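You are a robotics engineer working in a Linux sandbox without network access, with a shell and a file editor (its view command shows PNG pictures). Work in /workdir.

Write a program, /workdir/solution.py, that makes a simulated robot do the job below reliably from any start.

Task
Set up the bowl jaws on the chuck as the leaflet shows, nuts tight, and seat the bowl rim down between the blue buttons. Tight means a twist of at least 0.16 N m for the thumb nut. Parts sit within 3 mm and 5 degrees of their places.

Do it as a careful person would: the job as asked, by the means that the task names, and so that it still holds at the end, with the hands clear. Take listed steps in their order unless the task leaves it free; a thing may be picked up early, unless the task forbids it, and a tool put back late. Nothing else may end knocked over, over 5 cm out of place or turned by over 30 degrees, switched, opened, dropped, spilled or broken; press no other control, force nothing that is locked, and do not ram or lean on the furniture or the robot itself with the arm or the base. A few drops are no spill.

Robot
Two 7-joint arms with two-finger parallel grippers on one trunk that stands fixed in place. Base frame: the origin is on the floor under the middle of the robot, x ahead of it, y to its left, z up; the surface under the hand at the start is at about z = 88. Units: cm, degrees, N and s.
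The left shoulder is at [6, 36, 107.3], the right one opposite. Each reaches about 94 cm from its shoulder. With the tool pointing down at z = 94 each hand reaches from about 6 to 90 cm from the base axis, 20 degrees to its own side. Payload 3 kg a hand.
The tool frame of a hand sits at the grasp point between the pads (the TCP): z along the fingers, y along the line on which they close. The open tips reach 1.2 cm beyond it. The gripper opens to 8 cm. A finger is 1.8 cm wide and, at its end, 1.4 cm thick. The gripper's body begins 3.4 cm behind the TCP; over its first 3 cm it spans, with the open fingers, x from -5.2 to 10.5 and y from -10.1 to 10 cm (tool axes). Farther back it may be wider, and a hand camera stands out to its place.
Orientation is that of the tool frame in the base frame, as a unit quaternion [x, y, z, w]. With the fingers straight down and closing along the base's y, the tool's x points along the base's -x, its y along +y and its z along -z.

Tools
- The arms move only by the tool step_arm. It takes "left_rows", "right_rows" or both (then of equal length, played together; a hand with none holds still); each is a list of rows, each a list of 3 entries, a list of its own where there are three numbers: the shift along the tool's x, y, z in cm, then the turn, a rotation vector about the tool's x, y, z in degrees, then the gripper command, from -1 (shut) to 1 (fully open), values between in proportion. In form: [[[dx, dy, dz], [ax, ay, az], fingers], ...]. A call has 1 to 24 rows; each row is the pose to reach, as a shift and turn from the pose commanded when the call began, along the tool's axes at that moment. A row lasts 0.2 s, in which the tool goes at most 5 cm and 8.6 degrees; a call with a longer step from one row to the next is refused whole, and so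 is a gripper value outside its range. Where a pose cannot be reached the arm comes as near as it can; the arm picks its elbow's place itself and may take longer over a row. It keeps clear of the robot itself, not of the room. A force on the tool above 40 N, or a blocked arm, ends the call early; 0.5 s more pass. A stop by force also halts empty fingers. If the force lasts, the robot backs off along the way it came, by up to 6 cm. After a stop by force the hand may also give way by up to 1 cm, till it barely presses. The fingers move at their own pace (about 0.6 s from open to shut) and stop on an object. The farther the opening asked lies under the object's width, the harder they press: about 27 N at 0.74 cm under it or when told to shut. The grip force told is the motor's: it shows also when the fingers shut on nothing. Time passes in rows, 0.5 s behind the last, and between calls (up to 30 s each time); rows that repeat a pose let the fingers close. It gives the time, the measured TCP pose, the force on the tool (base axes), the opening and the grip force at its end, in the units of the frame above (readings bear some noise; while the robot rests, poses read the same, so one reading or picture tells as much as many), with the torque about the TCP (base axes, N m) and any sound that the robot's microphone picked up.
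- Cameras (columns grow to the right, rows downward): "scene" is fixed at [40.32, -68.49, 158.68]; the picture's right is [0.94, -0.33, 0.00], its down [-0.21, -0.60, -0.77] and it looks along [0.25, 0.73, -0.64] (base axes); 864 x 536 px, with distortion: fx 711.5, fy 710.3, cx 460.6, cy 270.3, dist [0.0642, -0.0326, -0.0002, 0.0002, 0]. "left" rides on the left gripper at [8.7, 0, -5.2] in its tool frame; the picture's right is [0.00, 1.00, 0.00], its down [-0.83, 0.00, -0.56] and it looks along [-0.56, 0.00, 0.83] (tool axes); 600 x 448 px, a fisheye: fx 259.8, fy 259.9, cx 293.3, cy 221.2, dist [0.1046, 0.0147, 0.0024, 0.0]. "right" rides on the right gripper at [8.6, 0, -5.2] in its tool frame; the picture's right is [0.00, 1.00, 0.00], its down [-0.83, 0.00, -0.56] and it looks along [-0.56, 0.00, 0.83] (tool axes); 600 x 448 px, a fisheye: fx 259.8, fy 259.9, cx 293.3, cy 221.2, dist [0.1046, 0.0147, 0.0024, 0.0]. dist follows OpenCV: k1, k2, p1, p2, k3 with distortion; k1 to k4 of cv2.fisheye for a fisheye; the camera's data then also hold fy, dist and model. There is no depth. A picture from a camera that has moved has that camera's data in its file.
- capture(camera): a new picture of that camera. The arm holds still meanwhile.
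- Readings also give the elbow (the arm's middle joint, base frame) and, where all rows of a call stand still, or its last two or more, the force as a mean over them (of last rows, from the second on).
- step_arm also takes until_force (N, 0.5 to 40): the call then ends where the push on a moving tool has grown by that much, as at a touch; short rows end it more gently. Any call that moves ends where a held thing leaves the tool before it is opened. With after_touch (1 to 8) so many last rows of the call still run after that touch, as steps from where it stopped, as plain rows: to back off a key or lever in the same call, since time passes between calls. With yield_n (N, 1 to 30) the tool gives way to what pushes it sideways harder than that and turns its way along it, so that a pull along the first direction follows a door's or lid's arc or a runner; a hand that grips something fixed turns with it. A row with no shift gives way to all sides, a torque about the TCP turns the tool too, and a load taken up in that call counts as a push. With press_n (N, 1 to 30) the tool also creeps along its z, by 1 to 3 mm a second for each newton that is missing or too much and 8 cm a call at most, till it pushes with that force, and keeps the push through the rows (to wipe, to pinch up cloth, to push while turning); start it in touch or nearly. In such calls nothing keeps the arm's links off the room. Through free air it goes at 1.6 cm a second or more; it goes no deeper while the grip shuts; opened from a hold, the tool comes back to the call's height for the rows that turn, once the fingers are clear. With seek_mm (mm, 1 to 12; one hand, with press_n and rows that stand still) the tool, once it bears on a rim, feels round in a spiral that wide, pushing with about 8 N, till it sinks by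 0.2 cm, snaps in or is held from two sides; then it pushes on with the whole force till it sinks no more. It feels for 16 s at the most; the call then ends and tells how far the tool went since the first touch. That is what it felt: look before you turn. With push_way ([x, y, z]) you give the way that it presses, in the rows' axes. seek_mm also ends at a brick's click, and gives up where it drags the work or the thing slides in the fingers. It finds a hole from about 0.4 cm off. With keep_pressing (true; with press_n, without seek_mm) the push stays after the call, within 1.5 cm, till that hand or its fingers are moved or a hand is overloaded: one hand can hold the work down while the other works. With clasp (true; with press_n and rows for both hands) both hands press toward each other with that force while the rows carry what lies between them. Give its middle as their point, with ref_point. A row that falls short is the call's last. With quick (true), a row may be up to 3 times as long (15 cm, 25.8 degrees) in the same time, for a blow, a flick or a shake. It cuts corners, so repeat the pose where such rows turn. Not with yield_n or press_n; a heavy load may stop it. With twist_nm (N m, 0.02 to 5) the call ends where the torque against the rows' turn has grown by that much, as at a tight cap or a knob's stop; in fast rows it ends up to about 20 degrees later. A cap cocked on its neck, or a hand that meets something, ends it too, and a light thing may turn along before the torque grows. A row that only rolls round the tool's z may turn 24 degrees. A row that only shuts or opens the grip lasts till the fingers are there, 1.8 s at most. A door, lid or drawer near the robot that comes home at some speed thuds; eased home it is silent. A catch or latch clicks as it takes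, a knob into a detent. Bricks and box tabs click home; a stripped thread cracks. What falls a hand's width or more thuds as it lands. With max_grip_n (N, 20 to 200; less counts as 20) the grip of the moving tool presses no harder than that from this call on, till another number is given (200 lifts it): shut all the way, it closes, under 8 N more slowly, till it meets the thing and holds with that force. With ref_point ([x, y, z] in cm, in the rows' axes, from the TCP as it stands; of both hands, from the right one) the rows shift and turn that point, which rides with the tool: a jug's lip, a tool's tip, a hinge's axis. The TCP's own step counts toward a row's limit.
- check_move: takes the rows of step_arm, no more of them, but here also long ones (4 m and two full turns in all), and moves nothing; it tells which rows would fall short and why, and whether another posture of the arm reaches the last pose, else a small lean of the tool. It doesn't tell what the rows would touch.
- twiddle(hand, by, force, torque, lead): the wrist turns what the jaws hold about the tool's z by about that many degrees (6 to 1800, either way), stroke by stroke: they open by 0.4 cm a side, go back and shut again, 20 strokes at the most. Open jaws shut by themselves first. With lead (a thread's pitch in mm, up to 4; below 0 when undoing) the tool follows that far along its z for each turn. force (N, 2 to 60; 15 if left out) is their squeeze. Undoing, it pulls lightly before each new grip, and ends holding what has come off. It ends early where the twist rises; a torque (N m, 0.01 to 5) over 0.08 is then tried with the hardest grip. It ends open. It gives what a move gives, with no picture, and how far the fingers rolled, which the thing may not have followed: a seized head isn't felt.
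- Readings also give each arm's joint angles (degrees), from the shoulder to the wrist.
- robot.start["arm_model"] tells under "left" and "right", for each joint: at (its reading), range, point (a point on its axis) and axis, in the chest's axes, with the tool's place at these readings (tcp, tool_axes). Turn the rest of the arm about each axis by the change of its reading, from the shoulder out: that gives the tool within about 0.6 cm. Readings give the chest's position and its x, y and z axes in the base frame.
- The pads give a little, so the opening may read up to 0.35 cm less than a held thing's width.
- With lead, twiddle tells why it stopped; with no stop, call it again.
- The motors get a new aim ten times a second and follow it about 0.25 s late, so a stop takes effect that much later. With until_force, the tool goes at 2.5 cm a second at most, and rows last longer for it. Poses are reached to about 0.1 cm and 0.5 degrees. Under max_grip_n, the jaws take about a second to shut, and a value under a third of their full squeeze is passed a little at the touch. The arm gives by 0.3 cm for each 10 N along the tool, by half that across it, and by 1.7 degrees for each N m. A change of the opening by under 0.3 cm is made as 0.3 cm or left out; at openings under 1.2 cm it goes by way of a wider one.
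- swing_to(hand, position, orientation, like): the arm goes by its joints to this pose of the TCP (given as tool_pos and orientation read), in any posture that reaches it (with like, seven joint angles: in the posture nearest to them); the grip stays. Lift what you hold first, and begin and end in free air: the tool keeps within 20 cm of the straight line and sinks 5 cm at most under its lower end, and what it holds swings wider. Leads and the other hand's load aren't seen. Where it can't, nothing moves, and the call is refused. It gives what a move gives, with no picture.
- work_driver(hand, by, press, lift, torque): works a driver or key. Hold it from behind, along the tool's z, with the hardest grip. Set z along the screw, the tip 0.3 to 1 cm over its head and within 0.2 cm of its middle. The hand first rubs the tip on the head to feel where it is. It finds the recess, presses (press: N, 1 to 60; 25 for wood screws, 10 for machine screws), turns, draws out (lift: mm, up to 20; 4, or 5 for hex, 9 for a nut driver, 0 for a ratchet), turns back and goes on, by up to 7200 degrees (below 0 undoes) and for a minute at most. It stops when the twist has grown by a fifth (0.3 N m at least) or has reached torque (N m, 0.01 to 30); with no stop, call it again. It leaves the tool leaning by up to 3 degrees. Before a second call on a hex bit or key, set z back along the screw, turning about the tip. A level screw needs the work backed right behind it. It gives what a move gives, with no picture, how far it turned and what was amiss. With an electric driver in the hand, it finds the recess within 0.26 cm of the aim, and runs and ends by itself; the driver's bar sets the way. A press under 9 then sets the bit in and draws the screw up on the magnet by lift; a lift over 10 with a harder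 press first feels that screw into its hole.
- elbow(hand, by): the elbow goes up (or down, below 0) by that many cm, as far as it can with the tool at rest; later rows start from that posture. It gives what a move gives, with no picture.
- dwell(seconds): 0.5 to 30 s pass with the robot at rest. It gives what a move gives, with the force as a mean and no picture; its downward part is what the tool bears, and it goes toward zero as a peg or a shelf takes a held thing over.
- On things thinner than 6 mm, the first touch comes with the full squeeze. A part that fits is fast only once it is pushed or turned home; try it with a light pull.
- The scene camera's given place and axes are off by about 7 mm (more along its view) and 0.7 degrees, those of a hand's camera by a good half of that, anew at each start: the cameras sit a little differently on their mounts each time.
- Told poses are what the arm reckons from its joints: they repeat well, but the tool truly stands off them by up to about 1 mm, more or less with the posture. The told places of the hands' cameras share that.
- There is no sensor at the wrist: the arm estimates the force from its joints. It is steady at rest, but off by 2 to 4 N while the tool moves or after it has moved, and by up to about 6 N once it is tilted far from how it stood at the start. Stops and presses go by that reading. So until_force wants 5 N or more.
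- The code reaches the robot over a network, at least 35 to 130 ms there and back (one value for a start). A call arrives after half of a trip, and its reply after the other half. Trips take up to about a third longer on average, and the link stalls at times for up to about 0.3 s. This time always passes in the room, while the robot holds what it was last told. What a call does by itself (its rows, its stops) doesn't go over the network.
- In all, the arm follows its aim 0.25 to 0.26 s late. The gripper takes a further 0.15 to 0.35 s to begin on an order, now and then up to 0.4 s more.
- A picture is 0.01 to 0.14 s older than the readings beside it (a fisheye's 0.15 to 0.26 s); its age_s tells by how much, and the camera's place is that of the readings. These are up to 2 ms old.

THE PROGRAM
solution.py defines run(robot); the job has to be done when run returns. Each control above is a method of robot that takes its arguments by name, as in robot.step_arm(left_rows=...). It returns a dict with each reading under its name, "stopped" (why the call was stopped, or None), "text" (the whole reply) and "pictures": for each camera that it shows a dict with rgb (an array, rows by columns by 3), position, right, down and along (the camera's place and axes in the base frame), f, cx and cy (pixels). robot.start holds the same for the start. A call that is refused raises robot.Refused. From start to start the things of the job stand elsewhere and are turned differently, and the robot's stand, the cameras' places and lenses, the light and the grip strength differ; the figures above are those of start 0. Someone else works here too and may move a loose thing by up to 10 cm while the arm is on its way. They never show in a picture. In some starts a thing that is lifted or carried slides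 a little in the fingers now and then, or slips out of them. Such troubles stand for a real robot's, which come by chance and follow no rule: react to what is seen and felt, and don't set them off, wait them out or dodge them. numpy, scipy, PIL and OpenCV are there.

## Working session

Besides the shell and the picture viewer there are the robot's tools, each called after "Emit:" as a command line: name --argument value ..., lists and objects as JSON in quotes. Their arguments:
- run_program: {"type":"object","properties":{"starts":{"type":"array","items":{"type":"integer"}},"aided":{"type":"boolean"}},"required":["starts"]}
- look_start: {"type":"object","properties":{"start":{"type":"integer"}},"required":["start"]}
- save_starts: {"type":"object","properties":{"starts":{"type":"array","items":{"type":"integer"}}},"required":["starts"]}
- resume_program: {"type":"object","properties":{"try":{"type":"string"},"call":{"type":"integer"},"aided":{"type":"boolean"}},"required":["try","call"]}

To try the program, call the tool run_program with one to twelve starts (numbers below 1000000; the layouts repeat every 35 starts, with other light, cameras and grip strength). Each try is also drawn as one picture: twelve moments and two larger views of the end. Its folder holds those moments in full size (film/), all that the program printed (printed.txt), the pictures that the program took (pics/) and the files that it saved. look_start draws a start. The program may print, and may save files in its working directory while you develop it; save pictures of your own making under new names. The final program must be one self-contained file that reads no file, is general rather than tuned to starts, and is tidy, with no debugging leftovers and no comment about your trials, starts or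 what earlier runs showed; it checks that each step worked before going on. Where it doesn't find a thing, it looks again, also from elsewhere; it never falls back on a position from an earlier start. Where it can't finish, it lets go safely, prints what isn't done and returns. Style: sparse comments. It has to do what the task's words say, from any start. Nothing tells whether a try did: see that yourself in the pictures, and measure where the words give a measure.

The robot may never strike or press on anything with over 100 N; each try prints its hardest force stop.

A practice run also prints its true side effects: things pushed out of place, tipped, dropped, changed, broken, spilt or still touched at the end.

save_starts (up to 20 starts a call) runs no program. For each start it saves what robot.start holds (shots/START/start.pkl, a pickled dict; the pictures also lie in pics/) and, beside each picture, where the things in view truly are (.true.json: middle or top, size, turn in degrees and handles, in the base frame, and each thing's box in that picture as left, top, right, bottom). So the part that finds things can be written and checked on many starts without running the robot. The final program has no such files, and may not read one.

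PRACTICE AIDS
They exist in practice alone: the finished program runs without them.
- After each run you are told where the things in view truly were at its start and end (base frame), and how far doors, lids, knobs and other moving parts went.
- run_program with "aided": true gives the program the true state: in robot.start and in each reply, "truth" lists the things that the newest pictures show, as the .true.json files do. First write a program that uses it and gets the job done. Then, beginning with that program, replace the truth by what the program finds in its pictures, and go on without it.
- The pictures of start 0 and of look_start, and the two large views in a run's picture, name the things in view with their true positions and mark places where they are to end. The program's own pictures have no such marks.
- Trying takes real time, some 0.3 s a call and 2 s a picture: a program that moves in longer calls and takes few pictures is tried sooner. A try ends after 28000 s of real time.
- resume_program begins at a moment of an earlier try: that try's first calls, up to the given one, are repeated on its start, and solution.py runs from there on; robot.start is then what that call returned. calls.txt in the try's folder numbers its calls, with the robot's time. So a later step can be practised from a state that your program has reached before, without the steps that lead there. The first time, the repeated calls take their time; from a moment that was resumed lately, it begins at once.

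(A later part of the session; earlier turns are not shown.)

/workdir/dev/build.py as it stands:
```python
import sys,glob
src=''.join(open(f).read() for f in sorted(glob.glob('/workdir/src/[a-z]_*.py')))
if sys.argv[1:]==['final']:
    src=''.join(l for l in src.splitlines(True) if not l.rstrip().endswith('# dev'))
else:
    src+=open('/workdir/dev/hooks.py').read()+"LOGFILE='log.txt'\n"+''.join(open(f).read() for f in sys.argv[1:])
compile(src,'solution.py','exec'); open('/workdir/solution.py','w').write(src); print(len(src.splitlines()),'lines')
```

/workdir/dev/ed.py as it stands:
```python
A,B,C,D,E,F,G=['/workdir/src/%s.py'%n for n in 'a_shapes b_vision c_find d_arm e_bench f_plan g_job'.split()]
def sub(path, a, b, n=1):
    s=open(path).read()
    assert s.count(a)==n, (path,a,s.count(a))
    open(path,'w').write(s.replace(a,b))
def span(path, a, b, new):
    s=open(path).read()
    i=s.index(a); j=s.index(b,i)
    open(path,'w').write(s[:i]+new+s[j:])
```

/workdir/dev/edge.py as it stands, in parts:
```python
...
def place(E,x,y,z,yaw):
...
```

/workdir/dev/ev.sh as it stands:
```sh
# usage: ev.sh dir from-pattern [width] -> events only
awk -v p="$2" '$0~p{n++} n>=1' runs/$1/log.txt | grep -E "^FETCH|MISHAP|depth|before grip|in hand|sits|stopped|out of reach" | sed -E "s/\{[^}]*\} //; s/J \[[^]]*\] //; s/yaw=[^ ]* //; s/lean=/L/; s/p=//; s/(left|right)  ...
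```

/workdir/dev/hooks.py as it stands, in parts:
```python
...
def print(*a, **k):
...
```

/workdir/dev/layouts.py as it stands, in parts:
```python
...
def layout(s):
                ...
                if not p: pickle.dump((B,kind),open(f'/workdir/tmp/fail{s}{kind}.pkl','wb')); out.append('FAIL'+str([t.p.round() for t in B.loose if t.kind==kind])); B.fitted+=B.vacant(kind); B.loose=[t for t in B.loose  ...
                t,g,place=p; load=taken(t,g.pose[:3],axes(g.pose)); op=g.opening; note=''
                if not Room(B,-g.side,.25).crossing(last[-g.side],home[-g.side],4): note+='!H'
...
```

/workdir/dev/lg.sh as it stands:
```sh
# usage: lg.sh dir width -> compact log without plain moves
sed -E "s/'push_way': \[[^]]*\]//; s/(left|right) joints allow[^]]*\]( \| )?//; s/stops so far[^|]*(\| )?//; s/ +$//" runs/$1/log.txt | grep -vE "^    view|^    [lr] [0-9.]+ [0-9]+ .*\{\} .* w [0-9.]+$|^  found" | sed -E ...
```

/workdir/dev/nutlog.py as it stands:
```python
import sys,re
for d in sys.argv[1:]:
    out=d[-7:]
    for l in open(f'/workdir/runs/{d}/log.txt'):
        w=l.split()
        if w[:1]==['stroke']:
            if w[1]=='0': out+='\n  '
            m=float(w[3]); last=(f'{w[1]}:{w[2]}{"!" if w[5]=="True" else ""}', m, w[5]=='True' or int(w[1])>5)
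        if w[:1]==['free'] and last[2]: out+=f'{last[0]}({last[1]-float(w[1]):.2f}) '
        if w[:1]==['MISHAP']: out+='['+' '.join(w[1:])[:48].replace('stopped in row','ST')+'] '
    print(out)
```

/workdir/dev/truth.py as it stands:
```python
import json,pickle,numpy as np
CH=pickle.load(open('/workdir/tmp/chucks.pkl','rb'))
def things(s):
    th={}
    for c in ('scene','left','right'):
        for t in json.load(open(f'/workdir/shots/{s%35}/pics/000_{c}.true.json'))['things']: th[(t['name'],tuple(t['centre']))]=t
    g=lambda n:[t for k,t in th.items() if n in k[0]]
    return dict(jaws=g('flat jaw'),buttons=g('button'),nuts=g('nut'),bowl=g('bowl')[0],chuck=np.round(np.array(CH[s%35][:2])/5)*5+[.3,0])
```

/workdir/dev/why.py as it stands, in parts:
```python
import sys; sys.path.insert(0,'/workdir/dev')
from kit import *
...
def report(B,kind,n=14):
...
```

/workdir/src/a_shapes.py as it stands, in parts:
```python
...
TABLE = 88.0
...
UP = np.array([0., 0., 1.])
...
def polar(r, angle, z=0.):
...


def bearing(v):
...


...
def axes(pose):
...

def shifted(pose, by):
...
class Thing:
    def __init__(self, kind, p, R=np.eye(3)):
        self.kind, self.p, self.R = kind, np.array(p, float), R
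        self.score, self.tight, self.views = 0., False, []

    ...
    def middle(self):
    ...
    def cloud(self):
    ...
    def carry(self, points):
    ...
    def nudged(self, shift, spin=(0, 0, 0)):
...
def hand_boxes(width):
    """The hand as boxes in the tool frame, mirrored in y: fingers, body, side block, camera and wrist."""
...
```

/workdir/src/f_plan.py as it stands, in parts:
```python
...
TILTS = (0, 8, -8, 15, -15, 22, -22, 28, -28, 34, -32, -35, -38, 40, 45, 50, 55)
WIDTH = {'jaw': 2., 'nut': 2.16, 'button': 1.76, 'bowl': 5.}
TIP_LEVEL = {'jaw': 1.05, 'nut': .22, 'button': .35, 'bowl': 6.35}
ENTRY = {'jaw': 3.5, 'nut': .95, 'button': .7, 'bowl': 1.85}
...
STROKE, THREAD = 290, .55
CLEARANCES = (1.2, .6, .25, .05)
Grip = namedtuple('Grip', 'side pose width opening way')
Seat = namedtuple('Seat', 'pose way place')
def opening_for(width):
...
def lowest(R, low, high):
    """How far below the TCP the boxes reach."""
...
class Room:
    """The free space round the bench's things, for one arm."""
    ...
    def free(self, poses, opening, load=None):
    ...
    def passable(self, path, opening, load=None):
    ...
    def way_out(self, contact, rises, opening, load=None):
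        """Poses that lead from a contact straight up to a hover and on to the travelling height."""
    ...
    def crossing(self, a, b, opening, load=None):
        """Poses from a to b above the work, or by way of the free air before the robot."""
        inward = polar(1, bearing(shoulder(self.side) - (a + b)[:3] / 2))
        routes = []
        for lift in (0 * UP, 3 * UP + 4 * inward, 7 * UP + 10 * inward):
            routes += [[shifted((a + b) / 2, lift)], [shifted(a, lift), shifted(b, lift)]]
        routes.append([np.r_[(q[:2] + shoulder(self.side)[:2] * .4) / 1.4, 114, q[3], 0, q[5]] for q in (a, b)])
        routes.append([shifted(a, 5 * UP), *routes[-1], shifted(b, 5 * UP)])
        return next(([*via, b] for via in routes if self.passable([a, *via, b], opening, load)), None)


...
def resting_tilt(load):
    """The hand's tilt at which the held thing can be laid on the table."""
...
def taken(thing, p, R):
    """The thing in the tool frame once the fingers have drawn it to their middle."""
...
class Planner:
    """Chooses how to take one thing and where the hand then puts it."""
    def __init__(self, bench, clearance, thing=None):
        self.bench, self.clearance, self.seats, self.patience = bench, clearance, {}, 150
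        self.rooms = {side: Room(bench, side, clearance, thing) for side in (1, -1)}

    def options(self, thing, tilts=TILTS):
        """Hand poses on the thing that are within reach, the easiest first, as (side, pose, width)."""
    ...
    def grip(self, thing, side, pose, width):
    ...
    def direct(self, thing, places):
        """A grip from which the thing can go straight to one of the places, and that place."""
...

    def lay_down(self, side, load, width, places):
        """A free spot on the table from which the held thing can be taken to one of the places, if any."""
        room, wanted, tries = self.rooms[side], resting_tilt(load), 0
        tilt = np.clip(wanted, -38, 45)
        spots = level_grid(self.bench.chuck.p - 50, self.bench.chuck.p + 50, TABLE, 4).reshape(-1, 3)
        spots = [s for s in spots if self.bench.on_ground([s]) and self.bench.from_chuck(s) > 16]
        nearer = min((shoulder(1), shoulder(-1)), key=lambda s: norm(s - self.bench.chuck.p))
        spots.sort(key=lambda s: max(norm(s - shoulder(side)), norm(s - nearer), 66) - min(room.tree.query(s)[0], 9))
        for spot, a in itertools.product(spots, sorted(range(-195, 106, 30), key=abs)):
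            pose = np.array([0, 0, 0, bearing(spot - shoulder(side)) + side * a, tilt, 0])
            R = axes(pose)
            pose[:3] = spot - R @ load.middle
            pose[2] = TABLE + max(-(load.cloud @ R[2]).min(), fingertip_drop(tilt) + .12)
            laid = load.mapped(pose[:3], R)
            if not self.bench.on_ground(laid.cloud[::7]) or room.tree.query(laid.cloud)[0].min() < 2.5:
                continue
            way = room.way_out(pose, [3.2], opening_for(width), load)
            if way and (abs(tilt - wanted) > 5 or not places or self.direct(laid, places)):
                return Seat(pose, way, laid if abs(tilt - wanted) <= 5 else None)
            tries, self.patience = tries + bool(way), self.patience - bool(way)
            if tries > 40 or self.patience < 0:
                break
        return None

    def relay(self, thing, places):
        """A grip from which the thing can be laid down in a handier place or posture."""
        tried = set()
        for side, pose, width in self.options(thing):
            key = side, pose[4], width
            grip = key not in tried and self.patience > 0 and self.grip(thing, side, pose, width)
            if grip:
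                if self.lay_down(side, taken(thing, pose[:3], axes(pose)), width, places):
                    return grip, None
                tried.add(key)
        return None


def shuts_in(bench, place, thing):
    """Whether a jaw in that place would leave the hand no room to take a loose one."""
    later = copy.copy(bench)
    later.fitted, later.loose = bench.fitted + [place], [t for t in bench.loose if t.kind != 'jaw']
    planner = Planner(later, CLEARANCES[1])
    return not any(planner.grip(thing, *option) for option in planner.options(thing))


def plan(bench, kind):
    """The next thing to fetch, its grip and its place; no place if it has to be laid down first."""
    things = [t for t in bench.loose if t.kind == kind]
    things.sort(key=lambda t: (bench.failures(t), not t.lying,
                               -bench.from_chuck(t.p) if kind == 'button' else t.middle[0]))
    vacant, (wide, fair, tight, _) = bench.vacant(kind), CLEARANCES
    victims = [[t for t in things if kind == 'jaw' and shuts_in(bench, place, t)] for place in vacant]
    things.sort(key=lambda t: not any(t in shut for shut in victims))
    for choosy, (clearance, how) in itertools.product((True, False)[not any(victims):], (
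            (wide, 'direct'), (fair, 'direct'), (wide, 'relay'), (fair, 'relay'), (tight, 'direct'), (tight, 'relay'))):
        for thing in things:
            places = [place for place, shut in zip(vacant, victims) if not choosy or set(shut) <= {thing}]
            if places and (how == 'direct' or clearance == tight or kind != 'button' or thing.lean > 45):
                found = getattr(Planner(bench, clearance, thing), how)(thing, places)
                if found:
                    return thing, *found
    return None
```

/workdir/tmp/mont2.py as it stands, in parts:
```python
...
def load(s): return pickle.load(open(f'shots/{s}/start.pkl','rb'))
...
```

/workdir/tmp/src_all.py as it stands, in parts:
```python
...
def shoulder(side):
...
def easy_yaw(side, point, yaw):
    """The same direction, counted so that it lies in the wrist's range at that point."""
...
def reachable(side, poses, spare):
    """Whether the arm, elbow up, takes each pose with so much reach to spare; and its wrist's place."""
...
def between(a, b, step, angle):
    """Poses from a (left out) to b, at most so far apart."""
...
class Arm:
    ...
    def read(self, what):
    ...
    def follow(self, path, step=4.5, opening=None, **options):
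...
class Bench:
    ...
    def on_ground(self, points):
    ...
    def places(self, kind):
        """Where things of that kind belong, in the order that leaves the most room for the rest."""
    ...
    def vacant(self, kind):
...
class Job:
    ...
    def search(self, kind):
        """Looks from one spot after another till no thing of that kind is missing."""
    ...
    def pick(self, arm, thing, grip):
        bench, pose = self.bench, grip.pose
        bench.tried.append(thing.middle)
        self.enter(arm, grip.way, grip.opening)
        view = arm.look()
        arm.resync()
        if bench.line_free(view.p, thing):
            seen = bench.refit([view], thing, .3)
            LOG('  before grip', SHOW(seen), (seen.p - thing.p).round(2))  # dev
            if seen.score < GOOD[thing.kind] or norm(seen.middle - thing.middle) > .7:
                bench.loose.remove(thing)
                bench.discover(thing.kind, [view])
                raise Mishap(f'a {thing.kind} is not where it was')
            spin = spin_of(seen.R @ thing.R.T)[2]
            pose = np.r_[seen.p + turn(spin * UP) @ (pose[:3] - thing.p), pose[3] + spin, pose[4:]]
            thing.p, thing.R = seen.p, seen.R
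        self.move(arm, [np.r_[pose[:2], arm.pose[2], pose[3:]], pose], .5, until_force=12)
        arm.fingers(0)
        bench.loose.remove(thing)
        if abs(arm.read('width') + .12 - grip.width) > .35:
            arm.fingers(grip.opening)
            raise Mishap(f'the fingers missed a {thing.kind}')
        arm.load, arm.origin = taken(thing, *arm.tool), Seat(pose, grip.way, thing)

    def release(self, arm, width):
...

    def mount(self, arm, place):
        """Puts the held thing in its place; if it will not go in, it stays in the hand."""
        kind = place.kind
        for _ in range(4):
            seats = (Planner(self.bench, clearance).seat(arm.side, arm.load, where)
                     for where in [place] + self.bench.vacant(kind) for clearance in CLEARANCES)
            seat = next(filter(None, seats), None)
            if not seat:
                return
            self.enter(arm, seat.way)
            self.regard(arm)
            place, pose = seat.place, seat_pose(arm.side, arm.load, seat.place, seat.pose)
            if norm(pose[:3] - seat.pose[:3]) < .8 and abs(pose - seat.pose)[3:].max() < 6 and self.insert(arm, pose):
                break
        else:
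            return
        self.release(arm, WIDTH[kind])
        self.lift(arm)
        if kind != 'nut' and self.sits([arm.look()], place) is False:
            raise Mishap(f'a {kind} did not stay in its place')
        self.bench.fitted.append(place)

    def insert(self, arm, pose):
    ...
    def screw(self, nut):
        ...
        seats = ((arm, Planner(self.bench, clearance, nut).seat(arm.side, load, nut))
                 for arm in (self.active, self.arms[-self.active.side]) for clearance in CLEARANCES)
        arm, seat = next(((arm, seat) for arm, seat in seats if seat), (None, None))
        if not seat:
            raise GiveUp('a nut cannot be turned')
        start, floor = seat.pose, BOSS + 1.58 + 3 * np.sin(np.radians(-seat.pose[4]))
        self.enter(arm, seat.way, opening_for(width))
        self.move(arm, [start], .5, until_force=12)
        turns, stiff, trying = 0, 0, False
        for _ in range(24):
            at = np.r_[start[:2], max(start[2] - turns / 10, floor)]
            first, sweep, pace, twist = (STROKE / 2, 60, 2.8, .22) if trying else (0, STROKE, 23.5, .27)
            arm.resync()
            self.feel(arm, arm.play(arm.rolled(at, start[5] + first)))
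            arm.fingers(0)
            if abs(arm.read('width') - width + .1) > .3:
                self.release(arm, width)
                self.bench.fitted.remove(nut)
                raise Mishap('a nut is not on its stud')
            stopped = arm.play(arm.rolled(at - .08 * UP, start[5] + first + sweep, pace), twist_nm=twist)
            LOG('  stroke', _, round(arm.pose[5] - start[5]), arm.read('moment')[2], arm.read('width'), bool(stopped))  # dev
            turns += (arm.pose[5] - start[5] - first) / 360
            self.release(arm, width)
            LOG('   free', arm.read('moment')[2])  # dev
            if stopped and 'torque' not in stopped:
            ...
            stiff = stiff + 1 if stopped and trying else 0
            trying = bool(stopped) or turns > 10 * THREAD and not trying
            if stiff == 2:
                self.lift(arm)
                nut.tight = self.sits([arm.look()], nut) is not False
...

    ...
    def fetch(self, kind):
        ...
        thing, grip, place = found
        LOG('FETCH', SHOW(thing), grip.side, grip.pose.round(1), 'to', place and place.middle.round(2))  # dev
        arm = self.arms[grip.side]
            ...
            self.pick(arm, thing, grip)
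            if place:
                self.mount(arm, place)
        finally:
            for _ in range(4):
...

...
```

```bash
cd /workdir && python dev/nutlog.py 024_start{44,50,66,43,48,56} | sed -E 's/\(-?[0-9.]+\)//g' | tr -d '\n' | sed 's/start/\nstart/g' | cut -c1-420; echo
cat >> dev/why.py <<'EOF'
def bench_of(d):
    D=pickle.load(open(f'/workdir/runs/{d}/bench.pkl','rb'))
    def T(v):
        t=Thing(v['kind'],v['p'],v['R']); vars(t).update(v); return t
    B=Bench(T(D['chuck']),T(D['leaflet'])); B.rack=D['rack'] and T(D['rack']); B.loose=[T(v) for v in D['loose']]; B.fitted=[T(v) for v in D['fitted']]; B.tried=D['tried']; B.ground=D['ground']; return B
EOF
cat > /tmp/t.py <<'EOF'
import sys; sys.path.insert(0,'/workdir/dev')
from why import *
report(bench_of('024_start44'),'jaw',10); B=bench_of('024_start50'); report(B,'nut',10); print([p.p.round(1) for p in B.vacant('nut')])
EOF
python /tmp/t.py; sh dev/ev.sh 024_start44 FETCH 110 | grep -E "FETCH|!!"; sh dev/ev.sh 024_start50 "FETCH nut" 110 | grep -E "FETCH|!!"
```

```text
start44[a jaw is not where it was] 
start50  0:110! 3:207! 6:290 7:290 8:48! 9:205 10:290 11:154! 12:148! [a nut is not where it was]   6:290 7:155! 8:199!   6:290 7:192! 8:148! 
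start66  6:204! 7:155! 8:156!   6:290 7:205 8:178! 9:147! 10:175! [a nut slipped out of the fingers]   6:290 7:205 8:290 9:205 10:290 11:204! 12:205 13:290 14:188! 15:160!   6:290 7:205 8:290 9:205 10:165! 11:170! 12:148! 
start43  6:253! 7:160! 8:160! [a nut slipped out of the fingers] [a nut is not where it was]   0:227! 2:75! 6:30! 7:200! 8:159! [a nut does not run down its stud]   3:50! 4:146! 5:145!   6:251! 7:172! 8:147!   6:274! 7:146! 8:146! 
start48  3:52! 5:113! 6:205 7:290 8:290 9:282! 10:149! 11:149!   6:288! 7:152! 8:152!   6:263! 7:170! 8:151!   6:256! 7:150! 8:164! 
start56[a jaw is not where it was]   6:270! 7:146! 8:145!   6:236! 7:148! 8:149!   6:267! 7:145! 8:181!   6:253! 7:163! 8:164! [a bowl slipped out of the fingers] [a bowl slipped out of the fingers] 

jaw p=[92.36 28.62 88.  ] yaw=-84.8 lean=0.0 s=0.38 chuck [70.50110383  5.01502225] leaf [87. -5.] others []
   10 L5/-22=reach L-175/22=reach L-175/50=2:leaflet L5/-28=2:leaflet,3:leaflet L-175/28=2:leaflet,3:leaflet L5/-32=2:leaflet,3:leaflet L5/-35=2:leaflet,3:leaflet L-175/34=2:leaflet,3:leaflet L5/-38=2:leaflet,3:leaflet L-175/40=2:leaflet,3:leaflet
nut p=[ 74.04 -22.32  88.  ] yaw=0.0 lean=0.0 s=0.75 chuck [75.68371278 14.90351856] leaf [92.  3.] others [('bo', [81.0, -10.0]), ('bu', [69.0, -10.0])]
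   1721 R30/0=OK R40/0=OK R20/0=OK R50/0=OK R10/0=OK R60/0=OK R70/0=OK R80/0=OK R90/0=OK R100/0=OK
[array([71.4, 14.9, 98.9])]
FETCH jaw [63.12 25.69 88.] L0.0 s=0.47 1 [62.6 21.4 90.2 -96.8 0. 0.] to [74.8 5.01 98.3]
FETCH jaw [63.49 45.63 88.] L0.0 s=0.47 1 [63.7 41.3 90.2 92.6 0. 0.] to [70.51 9.32 98.3]
FETCH jaw [82.95 29.48 88.] L0.0 s=0.45 1 [83.4 25.2 90.2 -83.9 0. 0.] to [70.49 0.72 98.3]
!! a jaw is not where it was
FETCH jaw [87.46 46.39 88.] L0.0 s=0.43 1 [86.6 42.2 90.4 -101.5 15. 0.] to [70.49 0.72 98.3]
FETCH nut [66.37 -24. 88.] L0.0 s=0.82 1 [66.4 -24. 89.6 -50. -15. 0.] to None
FETCH nut [61.91 28.94 88.] L0.0 s=0.00 1 [61.9 28.9 89.4 -30. 0. 0.] to [79.98 14.89 99.5]
FETCH nut [69.37 -17.35 88.] L0.0 s=0.80 1 [69.4 -17.4 89.6 -10. -15. 0.] to None
!! a nut is not where it was
FETCH nut [64.24 -14.24 88.] L0.0 s=0.80 1 [64.2 -14.2 89.4 -110. 0. 0.] to [75.69 19.2 99.5]
FETCH nut [79.93 -27.23 88.] L0.0 s=0.84 -1 [79.9 -27.2 89.7 30. -28. 0.] to None
FETCH nut [61.71 24.92 88.] L0.0 s=0.00 1 [61.7 24.9 89.5 -30. -8. 0.] to None
FETCH nut [61.72 28.94 88.] L0.0 s=0.00 1 [61.7 28.9 89.4 -20. 0. 0.] to [75.67 10.6 99.5]
```

```bash
cd /workdir && for s in 66 50 48; do grep -E "^  stroke|^   free" runs/024_start$s/log.txt | awk '$1=="stroke"{if($2==0)printf "\n"; a=$2":"$3; m=$4; w=$5; s=($6=="True")?"!":""} $1=="free"{printf "%s%s/%.2f/%.2f ", a, s, w, m-$2}' | cut -c1-330 | awk 'length>190'; done; grep -E "twist_nm" runs/024_start66/log.txt | grep stopped | tail -1 | sed -E 's/.* w [0-9.]+//' | cut -c1-300
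```

```text
0:290/1.95/0.01 1:290/2.13/0.00 2:290/2.00/-0.01 3:290/2.11/0.00 4:290/2.00/0.00 5:290/2.13/0.00 6:290/2.00/-0.01 7:205/2.00/0.02 8:290/2.13/-0.01 9:205/2.05/0.04 10:290/2.00/0.01 11:204!/2.00/-0.02 12:205/2.00/-0.04 13:290/2.13/-0.01 14:188!/2.08/0.01 15:160!/2.08/0.01 
0:290/2.00/0.04 1:290/2.00/-0.01 2:290/2.00/0.02 3:290/2.00/0.02 4:290/2.00/0.01 5:290/2.00/0.02 6:290/2.00/0.02 7:205/2.00/-0.04 8:290/2.00/-0.04 9:205/2.00/0.03 10:165!/1.98/-0.05 11:170!/2.00/-0.11 12:148!/2.13/-0.06 
0:110!/1.99/0.02 1:205/1.99/0.02 2:290/1.99/0.00 3:207!/2.11/0.04 4:205/1.99/0.00 5:290/2.13/0.00 6:290/1.99/-0.01 7:290/1.99/0.00 8:48!/1.99/-0.01 9:205/1.99/-0.08 10:290/2.11/0.07 11:154!/2.06/0.13 12:148!/1.99/-0.14 
0:290/2.02/-0.14 1:290/2.14/-0.13 2:290/1.98/-0.08 3:52!/2.11/-0.04 4:205/2.08/-0.10 5:113!/1.98/-0.01 6:205/1.98/-0.05 7:290/2.02/-0.03 8:290/1.98/-0.03 9:282!/1.95/-0.26 10:149!/1.95/-0.10 11:149!/1.95/-0.08 
 stopped in row 4 (left hand): the torque grew by the amount asked; the commanded pose is now the measured one
```

```bash
cd /workdir && python - <<'EOF'
import sys; sys.path.insert(0,'/workdir/dev')
from ed import *
sub(A,"self.score, self.tight, self.views = 0., False, []","self.score, self.views, self.turns, self.tight = 0., [], 0., False")
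sub(G,"turns, stiff, trying = 0, 0, False","stiff, trying = 0, False")
sub(G,"start[2] - turns / 10","start[2] - nut.turns / 10")
sub(G,"            turns += ","            nut.turns += ")
sub(G,"or turns > 10 * THREAD","or nut.turns > 10 * THREAD")
sub(G,"            if stiff == 2:\n","            if stiff == (3 if nut.turns > 9.6 * THREAD else 5):\n")
sub(G,"if stiff == (3","if stiff >= (3")
sub(F,"self.bench, self.clearance, self.seats, self.patience = bench, clearance, {}, 150","self.bench, self.clearance, self.seats, self.onward = bench, clearance, {}, {}")
sub(F,"def lay_down(self, side, load, width, places):","def lay_down(self, side, load, width, places, patience=200):")
sub(F,"room, wanted, tries = self.rooms[side], resting_tilt(load), 0","room, wanted, limit = self.rooms[side], resting_tilt(load), min(200, len(self.onward) + patience)")
span(F,"            if not self.bench.on_ground(laid.cloud","    def relay(",'''            key, stands = (*spot, round(laid.yaw / 20) * (load.kind in ('jaw', 'button'))), abs(tilt - wanted) <= 5
            if (not self.onward.get(key, len(self.onward) < limit) or not reachable(side, pose, .3)[0][0]
                    or not self.bench.on_ground(laid.cloud[::7]) or room.tree.query(laid.cloud)[0].min() < 2.5):
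                continue
            way = room.way_out(pose, [3.2], opening_for(width), load)
            if way and key not in self.onward:
                self.onward[key] = not stands or not places or bool(self.direct(laid, places))
            if way and self.onward[key]:
                return Seat(pose, way, laid if stands else None)
        return None

''')
sub(F,"grip = key not in tried and self.patience > 0 and self.grip","grip = key not in tried and self.grip")
sub(F,"axes(pose)), width, places):\n                    return grip, None","axes(pose)), width, places, 40):\n                    return grip, None")
sub(F,'''

def shuts_in(''','''
    def graspable(self, thing):
        return any(self.grip(thing, *option) for option in self.options(thing)[:120])

    def drag(self, thing):
        """A rough pinch by which a thing that cannot be taken is slid to where it can, and that slide's end."""
        opening, roomy, better = SPAN[thing.kind] + 1.2, Planner(self.bench, CLEARANCES[1], thing), {}
        for side, pose in pinches(thing, opening):
            room = self.rooms[side]
            way = room.way_out(pose, (3.2, 2.2), opening)
            for far, aside in itertools.product((5, 8, 12), (0, 30, -30, 60, -60, 90, -90)) if way else ():
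                shift, key = polar(far, bearing(shoulder(side) - thing.p) + aside), (side, far, aside)
                if key not in better:
                    trail = np.vstack([thing.cloud + k * shift for k in np.linspace(.15, 1, 9)])
                    better[key] = (room.tree.query(trail)[0].min() > .8 and self.bench.on_ground([thing.middle + shift])
                                   and roomy.graspable(thing.nudged(shift)))
                end = shifted(pose, shift + .1 * UP)
                out = better[key] and room.passable([pose, end], opening) and room.way_out(end, (3.2, 2.2), opening)
                if out:
                    return Grip(side, pose, None, opening, way), Seat(end, out, None)
        return None


def pinches(thing, opening):
    """Hand poses within reach that pinch the thing anyhow, the plainest first, as (side, pose)."""
    centre, found = thing.carry(polar(3.4, 0)) if thing.kind == 'jaw' else thing.middle, []
    level = thing.cloud[:, 2].min() + {'jaw': 1.05, 'bowl': 6.35}.get(thing.kind, .14)
    fingers = hand_boxes(opening)[:1]
    for side in (1, -1):
        poses = np.array([[*centre, easy_yaw(side, centre, yaw), tilt, roll] for tilt, yaw, roll in itertools.product(
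            TILTS, range(0, 360, 10), (0, 8, -8, 16, -16, 24, -24))])
        for pose, R in zip(poses, axes(poses)):
            pose[:3] -= .7 * R[:, 2]
            pose[2] = level - lowest(R, fingers[:, 0], fingers[:, 1])
        slants = abs(axes(poses)[:, 2, 1])
        found += [(abs(pose[4]) + 200 * slant, side, pose) for pose, slant, fine
                  in zip(poses, slants, reachable(side, poses, .3)[0]) if fine and slant * opening < .6]
    return [option[1:] for option in sorted(found, key=lambda option: option[0])]


def shuts_in(''')
sub(F,'''    planner = Planner(later, CLEARANCES[1])
    return not any(planner.grip(thing, *option) for option in planner.options(thing))
''','''    return not Planner(later, CLEARANCES[1]).graspable(thing)
''')
sub(F,"TIP_LEVEL = {","SPAN = {'jaw': 4.8, 'nut': 2.16, 'button': 3., 'bowl': 5.}\nTIP_LEVEL = {")
sub(F,'''                if found:
                    return thing, *found
    return None
''','''                if found:
                    return thing, *found
    for clearance, thing in itertools.product((fair, tight), things):
        found = thing.cloud[:, 2].min() < TABLE + .3 and (kind != 'button' or thing.lying)
        found = found and Planner(bench, clearance, thing).drag(thing)
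        if found:
            return thing, *found
    return None
''')
sub(F,'"""The next thing to fetch, its grip and its place; no place if it has to be laid down first."""','"""The next thing, its grip and its goal: its place, None if it is laid down first, or the end of a slide."""')
sub(G,'''        if abs(arm.read('width') + .12 - grip.width) > .35:
''','''        if not grip.width:
            return
        if abs(arm.read('width') + .12 - grip.width) > .35:
''')
sub(G,'''            if place:
                self.mount(arm, place)
''','''            if not grip.width:
                self.slide(arm, place, SPAN[kind])
            elif place:
                self.mount(arm, place)
''')
sub(G,"'to', place and place.middle.round(2))","'to', place and (place.middle if grip.width else place.pose).round(2))")
sub(G,'''    def mount(self''','''    def slide(self, arm, end, width):
        if not arm.follow([end.pose], .5, until_force=18):
            arm.way = end.way
        self.release(arm, width)

    def mount(self''')
sub('/workdir/dev/layouts.py',"                t,g,place=p; load","                if not p[1].width: out.append('DRAG'+str(p[1].pose.round())); p[0].p=p[0].p+np.r_[(p[2].pose-p[1].pose)[:2],0]; continue\n                t,g,place=p; load")
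EOF
cat > /tmp/t.py <<'EOF'
import sys; sys.path.insert(0,'/workdir/dev')
from why import *
for d,k in (('024_start44','jaw'),('024_start50','nut')):
    B=bench_of(d); t0=time.time(); p=plan(B,k); print(p and (p[1].side,p[1].pose.round(1),p[2] and p[2].pose.round(1)),round(time.time()-t0,1))
EOF
python /tmp/t.py; python dev/layouts.py 27 62 15 9 | cut -c1-200
```

```text
(1, array([  92.4,   25.3,   90.5, -200. ,   22. ,    0. ]), array([  87.4,   25.7,   90.6, -200. ,   22. ,    0. ])) 0.5
(-1, array([ 74. , -22.3,  89.7,  40. , -28. ,   0. ]), None) 4.4
27 | L0 L0 L0 L-8e> L0 | R0/-4 R0/-2 R-28> L0 DRAG[ 94. -19.  90.  30. -35. -16.] R-28> L0 | L0 L0 L0 L0 L0 L0 L0 L-8 | L-8 13s
62 | L0 L0 L0 L-8e> L0 | R0/-4 R0/-2 R-28> L0 FAIL[array([ 95., -19.,  88.])] | L0 L0 L0 L0 L0 L0 L0 L-8 | L-8 10s
15 | L0 L0 L-28e> L0 L-28e> L0 | L-15> L0 L-15> L0 R-28> L0 R-28> L0 | L0 L-8 L0 L8 L0 L22 L22 L28 | L-28 23s
9 | L0 L0 L0 L15 | R0/-5 R0/-2 R0 R40>!C L0 | R-22/68 L0 L0 L-8 L0 R0 R-8 L28 | R8 6s
```

```bash
cd /workdir && python dev/build.py && cat > /tmp/t.py <<'EOF'
import sys; sys.path.insert(0,'/workdir/dev')
from why import *
B=layout(9); B.fitted=B.places('jaw'); B.loose=[t for t in B.loose if t.kind!='jaw']
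far=max((t for t in B.loose if t.kind=='nut'),key=lambda t:t.p[0]); B.loose=[t for t in B.loose if t.kind!='nut']+[far]; B.fitted+=B.places('nut')[:3]
t,g,place=plan(B,'nut'); load=taken(t,g.pose[:3],axes(g.pose)); B.loose.remove(t)
seat=next(filter(None,(Planner(B,m).lay_down(g.side,load,g.width,B.vacant('nut')) for m in CLEARANCES)))
a,b=g.way[2],seat.way[2]; print(np.round(g.way,1),b.round(1),B.leaflet.p)
R=Room(B,g.side,.25)
via=[np.r_[(q[:2]+shoulder(-1)[:2]*.4)/1.4,114,q[3],0,q[5]] for q in (a,b)]
P=np.vstack([between(x,y,1.,5) for x,y in zip([a]+via,via+[b])])
print(''.join('.' if R.free(p,g.opening,load) else 'r' if not reachable(-1,p,.36)[0][0] else 'x' for p in P))
EOF
python /tmp/t.py
```

```text
1463 lines
[[  93.4  -31.8   92.9 -130.    40.     0. ]
 [  90.4  -32.    92.9 -130.    40.     0. ]
 [  90.4  -32.   104.1 -130.    40.     0. ]] [ 54.5  16.8 104.1 122.4  40.    0. ] [87.32316012 -4.89386299 88.        ]
...rrrrrrrrrrrrrrrrrrrrrrrrrrrrr.....................................................................
```

Emit:
run_program --starts '[62,44,50,53]'

```text
start 62: the program ran to its end; ended at 1517 s after 703 calls; force stops 0; side effects: none; picture: runs/025_start62/film.png
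truly, at the start (base frame, cm): flat jaw middle [61.0, 50.3, 89.0], turned -95.0 degrees; flat jaw middle [62.7, 30.8, 89.0], turned -100.0 degrees; flat jaw middle [83.0, 51.2, 89.0], turned -100.0 degrees; flat jaw middle [87.8, 35.3, 89.0], turned -95.0 degrees; jaw button middle [57.0, -2.1, 90.0], turned 176.0 degrees; jaw button middle [56.7, -6.9, 90.0], turned 176.0 degrees; jaw button middle [56.4, -11.7, 90.0], turned 176.0 degrees; jaw button middle [56.1, -16.5, 90.0], turned 176.0 degrees; jaw button middle [61.8, -2.4, 90.0], turned 176.0 degrees; jaw button middle [61.5, -7.2, 90.0], turned 176.0 degrees; jaw button middle [61.2, -12.0, 90.0], turned 176.0 degrees; jaw button middle [60.9, -16.8, 90.0], turned 176.0 degrees; upturned cherry bowl middle [73.4, -8.9, 91.6], turned 179.0 degrees; thumb nut middle [65.1, -26.0, 88.6], turned 157.0 degrees; thumb nut middle [71.3, -24.0, 88.6], turned 158.0 degrees; thumb nut middle [79.3, -25.5, 88.6], turned -24.0 degrees
truly, at the end (base frame, cm): flat jaw middle [76.9, 15.0, 97.9], turned 1.0 degrees; flat jaw middle [70.6, 21.2, 97.9], turned 89.0 degrees; flat jaw middle [70.6, 8.6, 97.9], turned -90.0 degrees; flat jaw middle [64.3, 14.9, 97.9], turned -180.0 degrees; jaw button middle [62.7, 11.6, 98.2], turned -102.0 degrees; jaw button middle [62.7, 18.2, 98.2], turned -155.0 degrees; jaw button middle [67.3, 22.9, 98.2], turned -151.0 degrees; jaw button middle [73.9, 22.9, 98.2], turned -125.0 degrees; jaw button middle [67.3, 7.0, 98.2], turned 106.0 degrees; jaw button middle [73.9, 7.0, 98.2], turned -171.0 degrees; jaw button middle [78.6, 11.7, 98.2], turned 172.0 degrees; jaw button middle [78.5, 18.3, 98.2], turned -107.0 degrees; upturned cherry bowl middle [70.7, 14.8, 101.3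], turned -164.0 degrees
Jaws, nuts, buttons and bowl are in place.

start 44: the program ran to its end; ended at 1406 s after 651 calls; force stops 0; side effects: none; picture: runs/025_start44/film.png
truly, at the start (base frame, cm): flat jaw middle [63.9, 39.3, 89.0], turned -87.0 degrees; flat jaw middle [62.5, 19.4, 89.0], turned -96.0 degrees; flat jaw middle [86.3, 40.2, 89.0], turned -101.0 degrees; flat jaw middle [83.8, 23.1, 89.0], turned -84.0 degrees; jaw button middle [58.7, -7.6, 90.0], turned 166.0 degrees; jaw button middle [57.6, -12.2, 90.0], turned 166.0 degrees; jaw button middle [56.5, -16.9, 90.0], turned 166.0 degrees; jaw button middle [53.9, -25.0, 88.9], turned 168.0 degrees; jaw button middle [63.4, -8.7, 90.0], turned 166.0 degrees; jaw button middle [62.3, -13.4, 90.0], turned 166.0 degrees; jaw button middle [61.1, -18.0, 90.0], turned 166.0 degrees; jaw button middle [60.0, -22.7, 90.0], turned 166.0 degrees; upturned cherry bowl middle [75.7, -18.5, 91.6], turned 176.0 degrees; thumb nut middle [68.1, -31.6, 88.6], turned -46.0 degrees; thumb nut middle [70.2, -36.3, 88.6], turned 175.0 degrees; thumb nut middle [77.1, -36.4, 88.6], turned -164.0 degrees
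truly, at the end (base frame, cm): flat jaw middle [70.6, 11.3, 97.9], turned 89.0 degrees; flat jaw middle [76.9, 5.0, 97.9], turned 0.0 degrees; flat jaw middle [64.3, 5.1, 97.9], turned 180.0 degrees; flat jaw middle [70.6, -1.3, 97.9], turned -90.0 degrees; jaw button middle [62.6, 1.8, 98.2], turned 165.0 degrees; jaw button middle [62.7, 8.4, 98.2], turned -145.0 degrees; jaw button middle [67.3, 13.0, 98.2], turned -160.0 degrees; jaw button middle [67.3, -3.0, 98.2], turned -146.0 degrees; jaw button middle [73.9, -3.0, 98.2], turned -153.0 degrees; jaw button middle [78.5, 1.7, 98.2], turned -174.0 degrees; upturned cherry bowl middle [70.6, 5.0, 101.3], turned -76.0 degrees
truly, parts that move: top far drawer unit drawer slides from 0 (shut) to 445 (open) mm: 0 at the start, 0 to 0 on the way, 0 at the end
Jaws, nuts, buttons and bowl are in place.

start 50: the program ran to its end; ended at 1617 s after 776 calls; force stops 0; side effects: none; picture: runs/025_start50/film.png
truly, at the start (base frame, cm): flat jaw middle [65.5, 50.6, 89.0], turned -87.0 degrees; flat jaw middle [68.4, 30.8, 89.0], turned -75.0 degrees; flat jaw middle [92.1, 51.4, 89.0], turned -91.0 degrees; flat jaw middle [94.3, 37.1, 89.0], turned -95.0 degrees; jaw button middle [63.9, 4.9, 90.0], turned 179.0 degrees; jaw button middle [63.9, 0.1, 90.0], turned 179.0 degrees; jaw button middle [63.8, -4.7, 90.0], turned 179.0 degrees; jaw button middle [63.8, -9.5, 90.0], turned 179.0 degrees; jaw button middle [68.7, 4.9, 90.0], turned 179.0 degrees; jaw button middle [68.7, 0.1, 90.0], turned 179.0 degrees; jaw button middle [68.6, -4.7, 90.0], turned 179.0 degrees; jaw button middle [68.6, -9.5, 90.0], turned 179.0 degrees; upturned cherry bowl middle [80.6, -10.2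, 91.6], turned -177.0 degrees; thumb nut middle [69.3, -17.4, 88.6], turned 81.0 degrees; thumb nut middle [66.3, -24.0, 88.6], turned 164.0 degrees; thumb nut middle [73.9, -22.3, 88.6], turned -161.0 degrees
truly, at the end (base frame, cm): flat jaw middle [81.9, 15.0, 97.9], turned 1.0 degrees; flat jaw middle [75.6, 21.3, 97.9], turned 89.0 degrees; flat jaw middle [75.6, 8.7, 97.9], turned -89.0 degrees; flat jaw middle [69.3, 15.0, 97.9], turned 179.0 degrees; jaw button middle [67.6, 11.8, 98.2], turned -122.0 degrees; jaw button middle [67.7, 18.4, 98.2], turned 130.0 degrees; jaw button middle [72.4, 23.0, 98.2], turned -137.0 degrees; jaw button middle [72.3, 7.0, 98.2], turned -144.0 degrees; jaw button middle [79.0, 7.1, 98.2], turned 133.0 degrees; jaw button middle [83.6, 11.7, 98.2], turned 28.0 degrees; upturned cherry bowl middle [75.6, 15.0, 101.3], turned -158.0 degrees
Jaws, nuts, buttons and bowl are in place.

start 53: the program ran to its end; ended at 1357 s after 652 calls; force stops 0; side effects: none; picture: runs/025_start53/film.png
truly, at the start (base frame, cm): flat jaw middle [64.0, 52.9, 89.0], turned -92.0 degrees; flat jaw middle [62.2, 38.4, 89.0], turned -81.0 degrees; flat jaw middle [84.9, 51.2, 89.0], turned -102.0 degrees; flat jaw middle [84.8, 37.4, 89.0], turned -93.0 degrees; jaw button middle [54.6, -0.1, 90.0], turned -171.0 degrees; jaw button middle [55.3, -4.8, 90.0], turned -171.0 degrees; jaw button middle [56.1, -9.5, 90.0], turned -171.0 degrees; jaw button middle [56.9, -14.3, 90.0], turned -171.0 degrees; jaw button middle [59.3, 0.7, 90.0], turned -171.0 degrees; jaw button middle [60.1, -4.0, 90.0], turned -171.0 degrees; jaw button middle [60.9, -8.7, 90.0], turned -171.0 degrees; jaw button middle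 [61.6, -13.5, 90.0], turned -171.0 degrees; upturned cherry bowl middle [75.4, -9.5, 91.6], turned 175.0 degrees; thumb nut middle [56.3, -21.4, 88.6], turned -163.0 degrees; thumb nut middle [70.5, -24.4, 88.6], turned -62.0 degrees; thumb nut middle [78.7, -25.5, 88.6], turned 151.0 degrees
truly, at the end (base frame, cm): flat jaw middle [70.6, 21.3, 97.9], turned 89.0 degrees; flat jaw middle [76.9, 15.0, 97.9], turned 0.0 degrees; flat jaw middle [64.3, 15.0, 97.9], turned -180.0 degrees; flat jaw middle [70.6, 8.7, 97.9], turned -89.0 degrees; jaw button middle [73.9, 7.1, 98.2], turned -119.0 degrees; jaw button middle [62.7, 18.3, 98.2], turned -144.0 degrees; jaw button middle [67.3, 23.0, 98.2], turned -138.0 degrees; jaw button middle [73.9, 23.0, 98.2], turned -121.0 degrees; jaw button middle [67.3, 7.0, 98.2], turned 79.0 degrees; jaw button middle [62.7, 11.7, 98.2], turned -99.0 degrees; jaw button middle [78.5, 11.7, 98.2], turned -144.0 degrees; jaw button middle [78.5, 18.3, 98.2], turned -144.0 degrees; upturned cherry bowl middle [70.7, 15.0, 101.3], turned -168.0 degrees
Jaws, nuts, buttons and bowl are in place.
```

```bash
cd /workdir && python - <<'EOF'
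import sys; sys.path.insert(0,'/workdir/dev')
from ed import *
sub(F,'''        routes.append([shifted(a, 5 * UP), *routes[-1], shifted(b, 5 * UP)])
''','''        first, last = routes[-1]
        routes.append([np.r_[first[:3], a[3:]], first, last, np.r_[last[:3], b[3:]]])
        routes.append([shifted(a, 5 * UP), *routes[-1], shifted(b, 5 * UP)])
''')
EOF
cat > dev/sum.py <<'EOF'
import sys,re,glob
for d in sorted(sum([glob.glob(f'/workdir/runs/{a}*') for a in sys.argv[1:]],[])):
    out=[]; kind=''; n=0; nut=''
    for l in open(d+'/log.txt'):
        w=l.split()
        if not w: continue
        if w[0]=='FETCH':
            kind=w[1]; n=0; to=l.split(' to ')[1]
            if 'None' in to: out.append(kind[:2]+'>')
            elif len(to.strip('[]\n ').split())==6: out.append(kind[:2]+'DRAG')
            if 'lean=0.0' not in l: out.append(kind[:2]+'L'+re.search(r'lean=(\d+)',l)[1])
        elif w[0]=='depth' and float(w[1])>.25: out.append(f'{kind[:2]}:d{w[1]}')
        elif w[:2]==['in','hand']:
            v=[float(x) for x in re.search(r'\[(.*)\]',l)[1].split()]; t=float(w[-3])
            if max(map(abs,v))>.22 or abs(t)>5: out.append(f'{kind[:2]}:hand({v[0]},{v[2]},{t};{w[-2]},{w[-1]})')
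        elif w[0]=='stroke': nut=int(w[1])
        elif w[:2]==['sits','nut'] and nut!='': out.append(f'n{nut}'); nut=''
        elif w[0]=='MISHAP': out.append('['+re.sub(r'stopped in row \d+ \((.)\w+ hand\): the ',r'ST\1 ',' '.join(w[1:])).replace('is not where it was','moved').replace(' out of the fingers','')[:38]+']')
        if 'passed its limit' in l and w[0] in 'lr': out.append('F40@'+w[1])
    print(d.split('/')[-1],' '.join(out))
EOF
python dev/sum.py 024 025; python dev/layouts.py 9
```

```text
024_start43 n8 [a nut slipped] [a nut moved] n8 [a nut does not run down its stud] n5 n8 nu> nuL90 n8
024_start44 [a jaw moved]
024_start48 n11 n8 n8 n8
024_start50 ja:d3.23 ja> ja> nu> n12 nu> [a nut moved] n8 nu> nu:hand(-0.24,0.29,-5.7;0.72,1.0) nu> n8
024_start56 ja> [a jaw moved] ja> ja:hand(-0.02,-0.07,-6.2;0.42,0.46) ja> ja> n8 n8 n8 n8 bu:hand(-0.17,0.14,11.1;0.89,0.98) bu:d0.5 bu:hand(-0.31,0.24,9.0;0.79,0.96) bu:d0.55 bu:hand(-0.22,0.21,7.1;0.86,0.96) [a bowl slipped] [a bowl slipped]
024_start66 ja> ja> ja:d3.57 n8 n10 [a nut slipped] n15 nu> nu:hand(-0.16,0.31,-13.7;0.72,0.89) n12 buL90 bu:hand(-0.43,0.3,4.1;0.66,0.72) bu:d0.95 bu:d0.95 bu:d0.92 bu:d0.93 bu:d0.38
025_start44 [a jaw moved] ja> n11 n11 n9 nu> [no free way for the arm] nu> n9 buL90
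025_start50 ja:d3.35 ja> ja> nu> n11 nu> n15 nu> nu:hand(0.05,0.12,-5.3;0.84,0.84) n12 nu> nu:hand(-0.25,0.33,-5.7;0.72,1.0) n14 bu:hand(-0.31,0.18,-6.8;0.73,0.93) bu:d0.39 bu:hand(-0.09,0.25,0.3;0.9,0.9) bu:hand(-0.15,0.25,2.6;0.92,0.93)
025_start53 n11 n11 n11 nuDRAG nuL90 [a nut moved] nu> [a nut moved] n11
025_start62 [a jaw moved] ja> n9 n9 nu> nu:hand(-0.12,0.2,-5.2;0.76,0.97) nu> n9 nuDRAG nu> nu:hand(-0.21,0.25,-5.7;0.74,0.94) n12 bu:hand(-0.39,0.25,-1.8;0.8,0.94) bu:d0.53
9 | L0 L0 L0 L15 | R0/-5 R0/-2 R0 R40>!C L0 | R-22/68 L0 L0 L-8 L0 R0 R-8 L28 | R8 6s
```

```bash
cd /workdir && wc -l src/*.py && cat dev/ed.py && cat dev/sum.py
```

```text
  194 src/a_shapes.py
  145 src/b_vision.py
   89 src/c_find.py
  136 src/d_arm.py
  149 src/e_bench.py
  311 src/f_plan.py
  410 src/g_job.py
 1434 total
A,B,C,D,E,F,G=['/workdir/src/%s.py'%n for n in 'a_shapes b_vision c_find d_arm e_bench f_plan g_job'.split()]
def sub(path, a, b, n=1):
    s=open(path).read()
    assert s.count(a)==n, (path,a,s.count(a))
    open(path,'w').write(s.replace(a,b))
def span(path, a, b, new):
    s=open(path).read()
    i=s.index(a); j=s.index(b,i)
    open(path,'w').write(s[:i]+new+s[j:])
import sys,re,glob
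for d in sorted(sum([glob.glob(f'/workdir/runs/{a}*') for a in sys.argv[1:]],[])):
    out=[]; kind=''; n=0; nut=''
    for l in open(d+'/log.txt'):
        w=l.split()
        if not w: continue
        if w[0]=='FETCH':
            kind=w[1]; n=0; to=l.split(' to ')[1]
            if 'None' in to: out.append(kind[:2]+'>')
            elif len(to.strip('[]\n ').split())==6: out.append(kind[:2]+'DRAG')
            if 'lean=0.0' not in l: out.append(kind[:2]+'L'+re.search(r'lean=(\d+)',l)[1])
        elif w[0]=='depth' and float(w[1])>.25: out.append(f'{kind[:2]}:d{w[1]}')
        elif w[:2]==['in','hand']:
            v=[float(x) for x in re.search(r'\[(.*)\]',l)[1].split()]; t=float(w[-3])
            if max(map(abs,v))>.22 or abs(t)>5: out.append(f'{kind[:2]}:hand({v[0]},{v[2]},{t};{w[-2]},{w[-1]})')
        elif w[0]=='stroke': nut=int(w[1])
        elif w[:2]==['sits','nut'] and nut!='': out.append(f'n{nut}'); nut=''
        elif w[0]=='MISHAP': out.append('['+re.sub(r'stopped in row \d+ \((.)\w+ hand\): the ',r'ST\1 ',' '.join(w[1:])).replace('is not where it was','moved').replace(' out of the fingers','')[:38]+']')
        if 'passed its limit' in l and w[0] in 'lr': out.append('F40@'+w[1])
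    print(d.split('/')[-1],' '.join(out))
```

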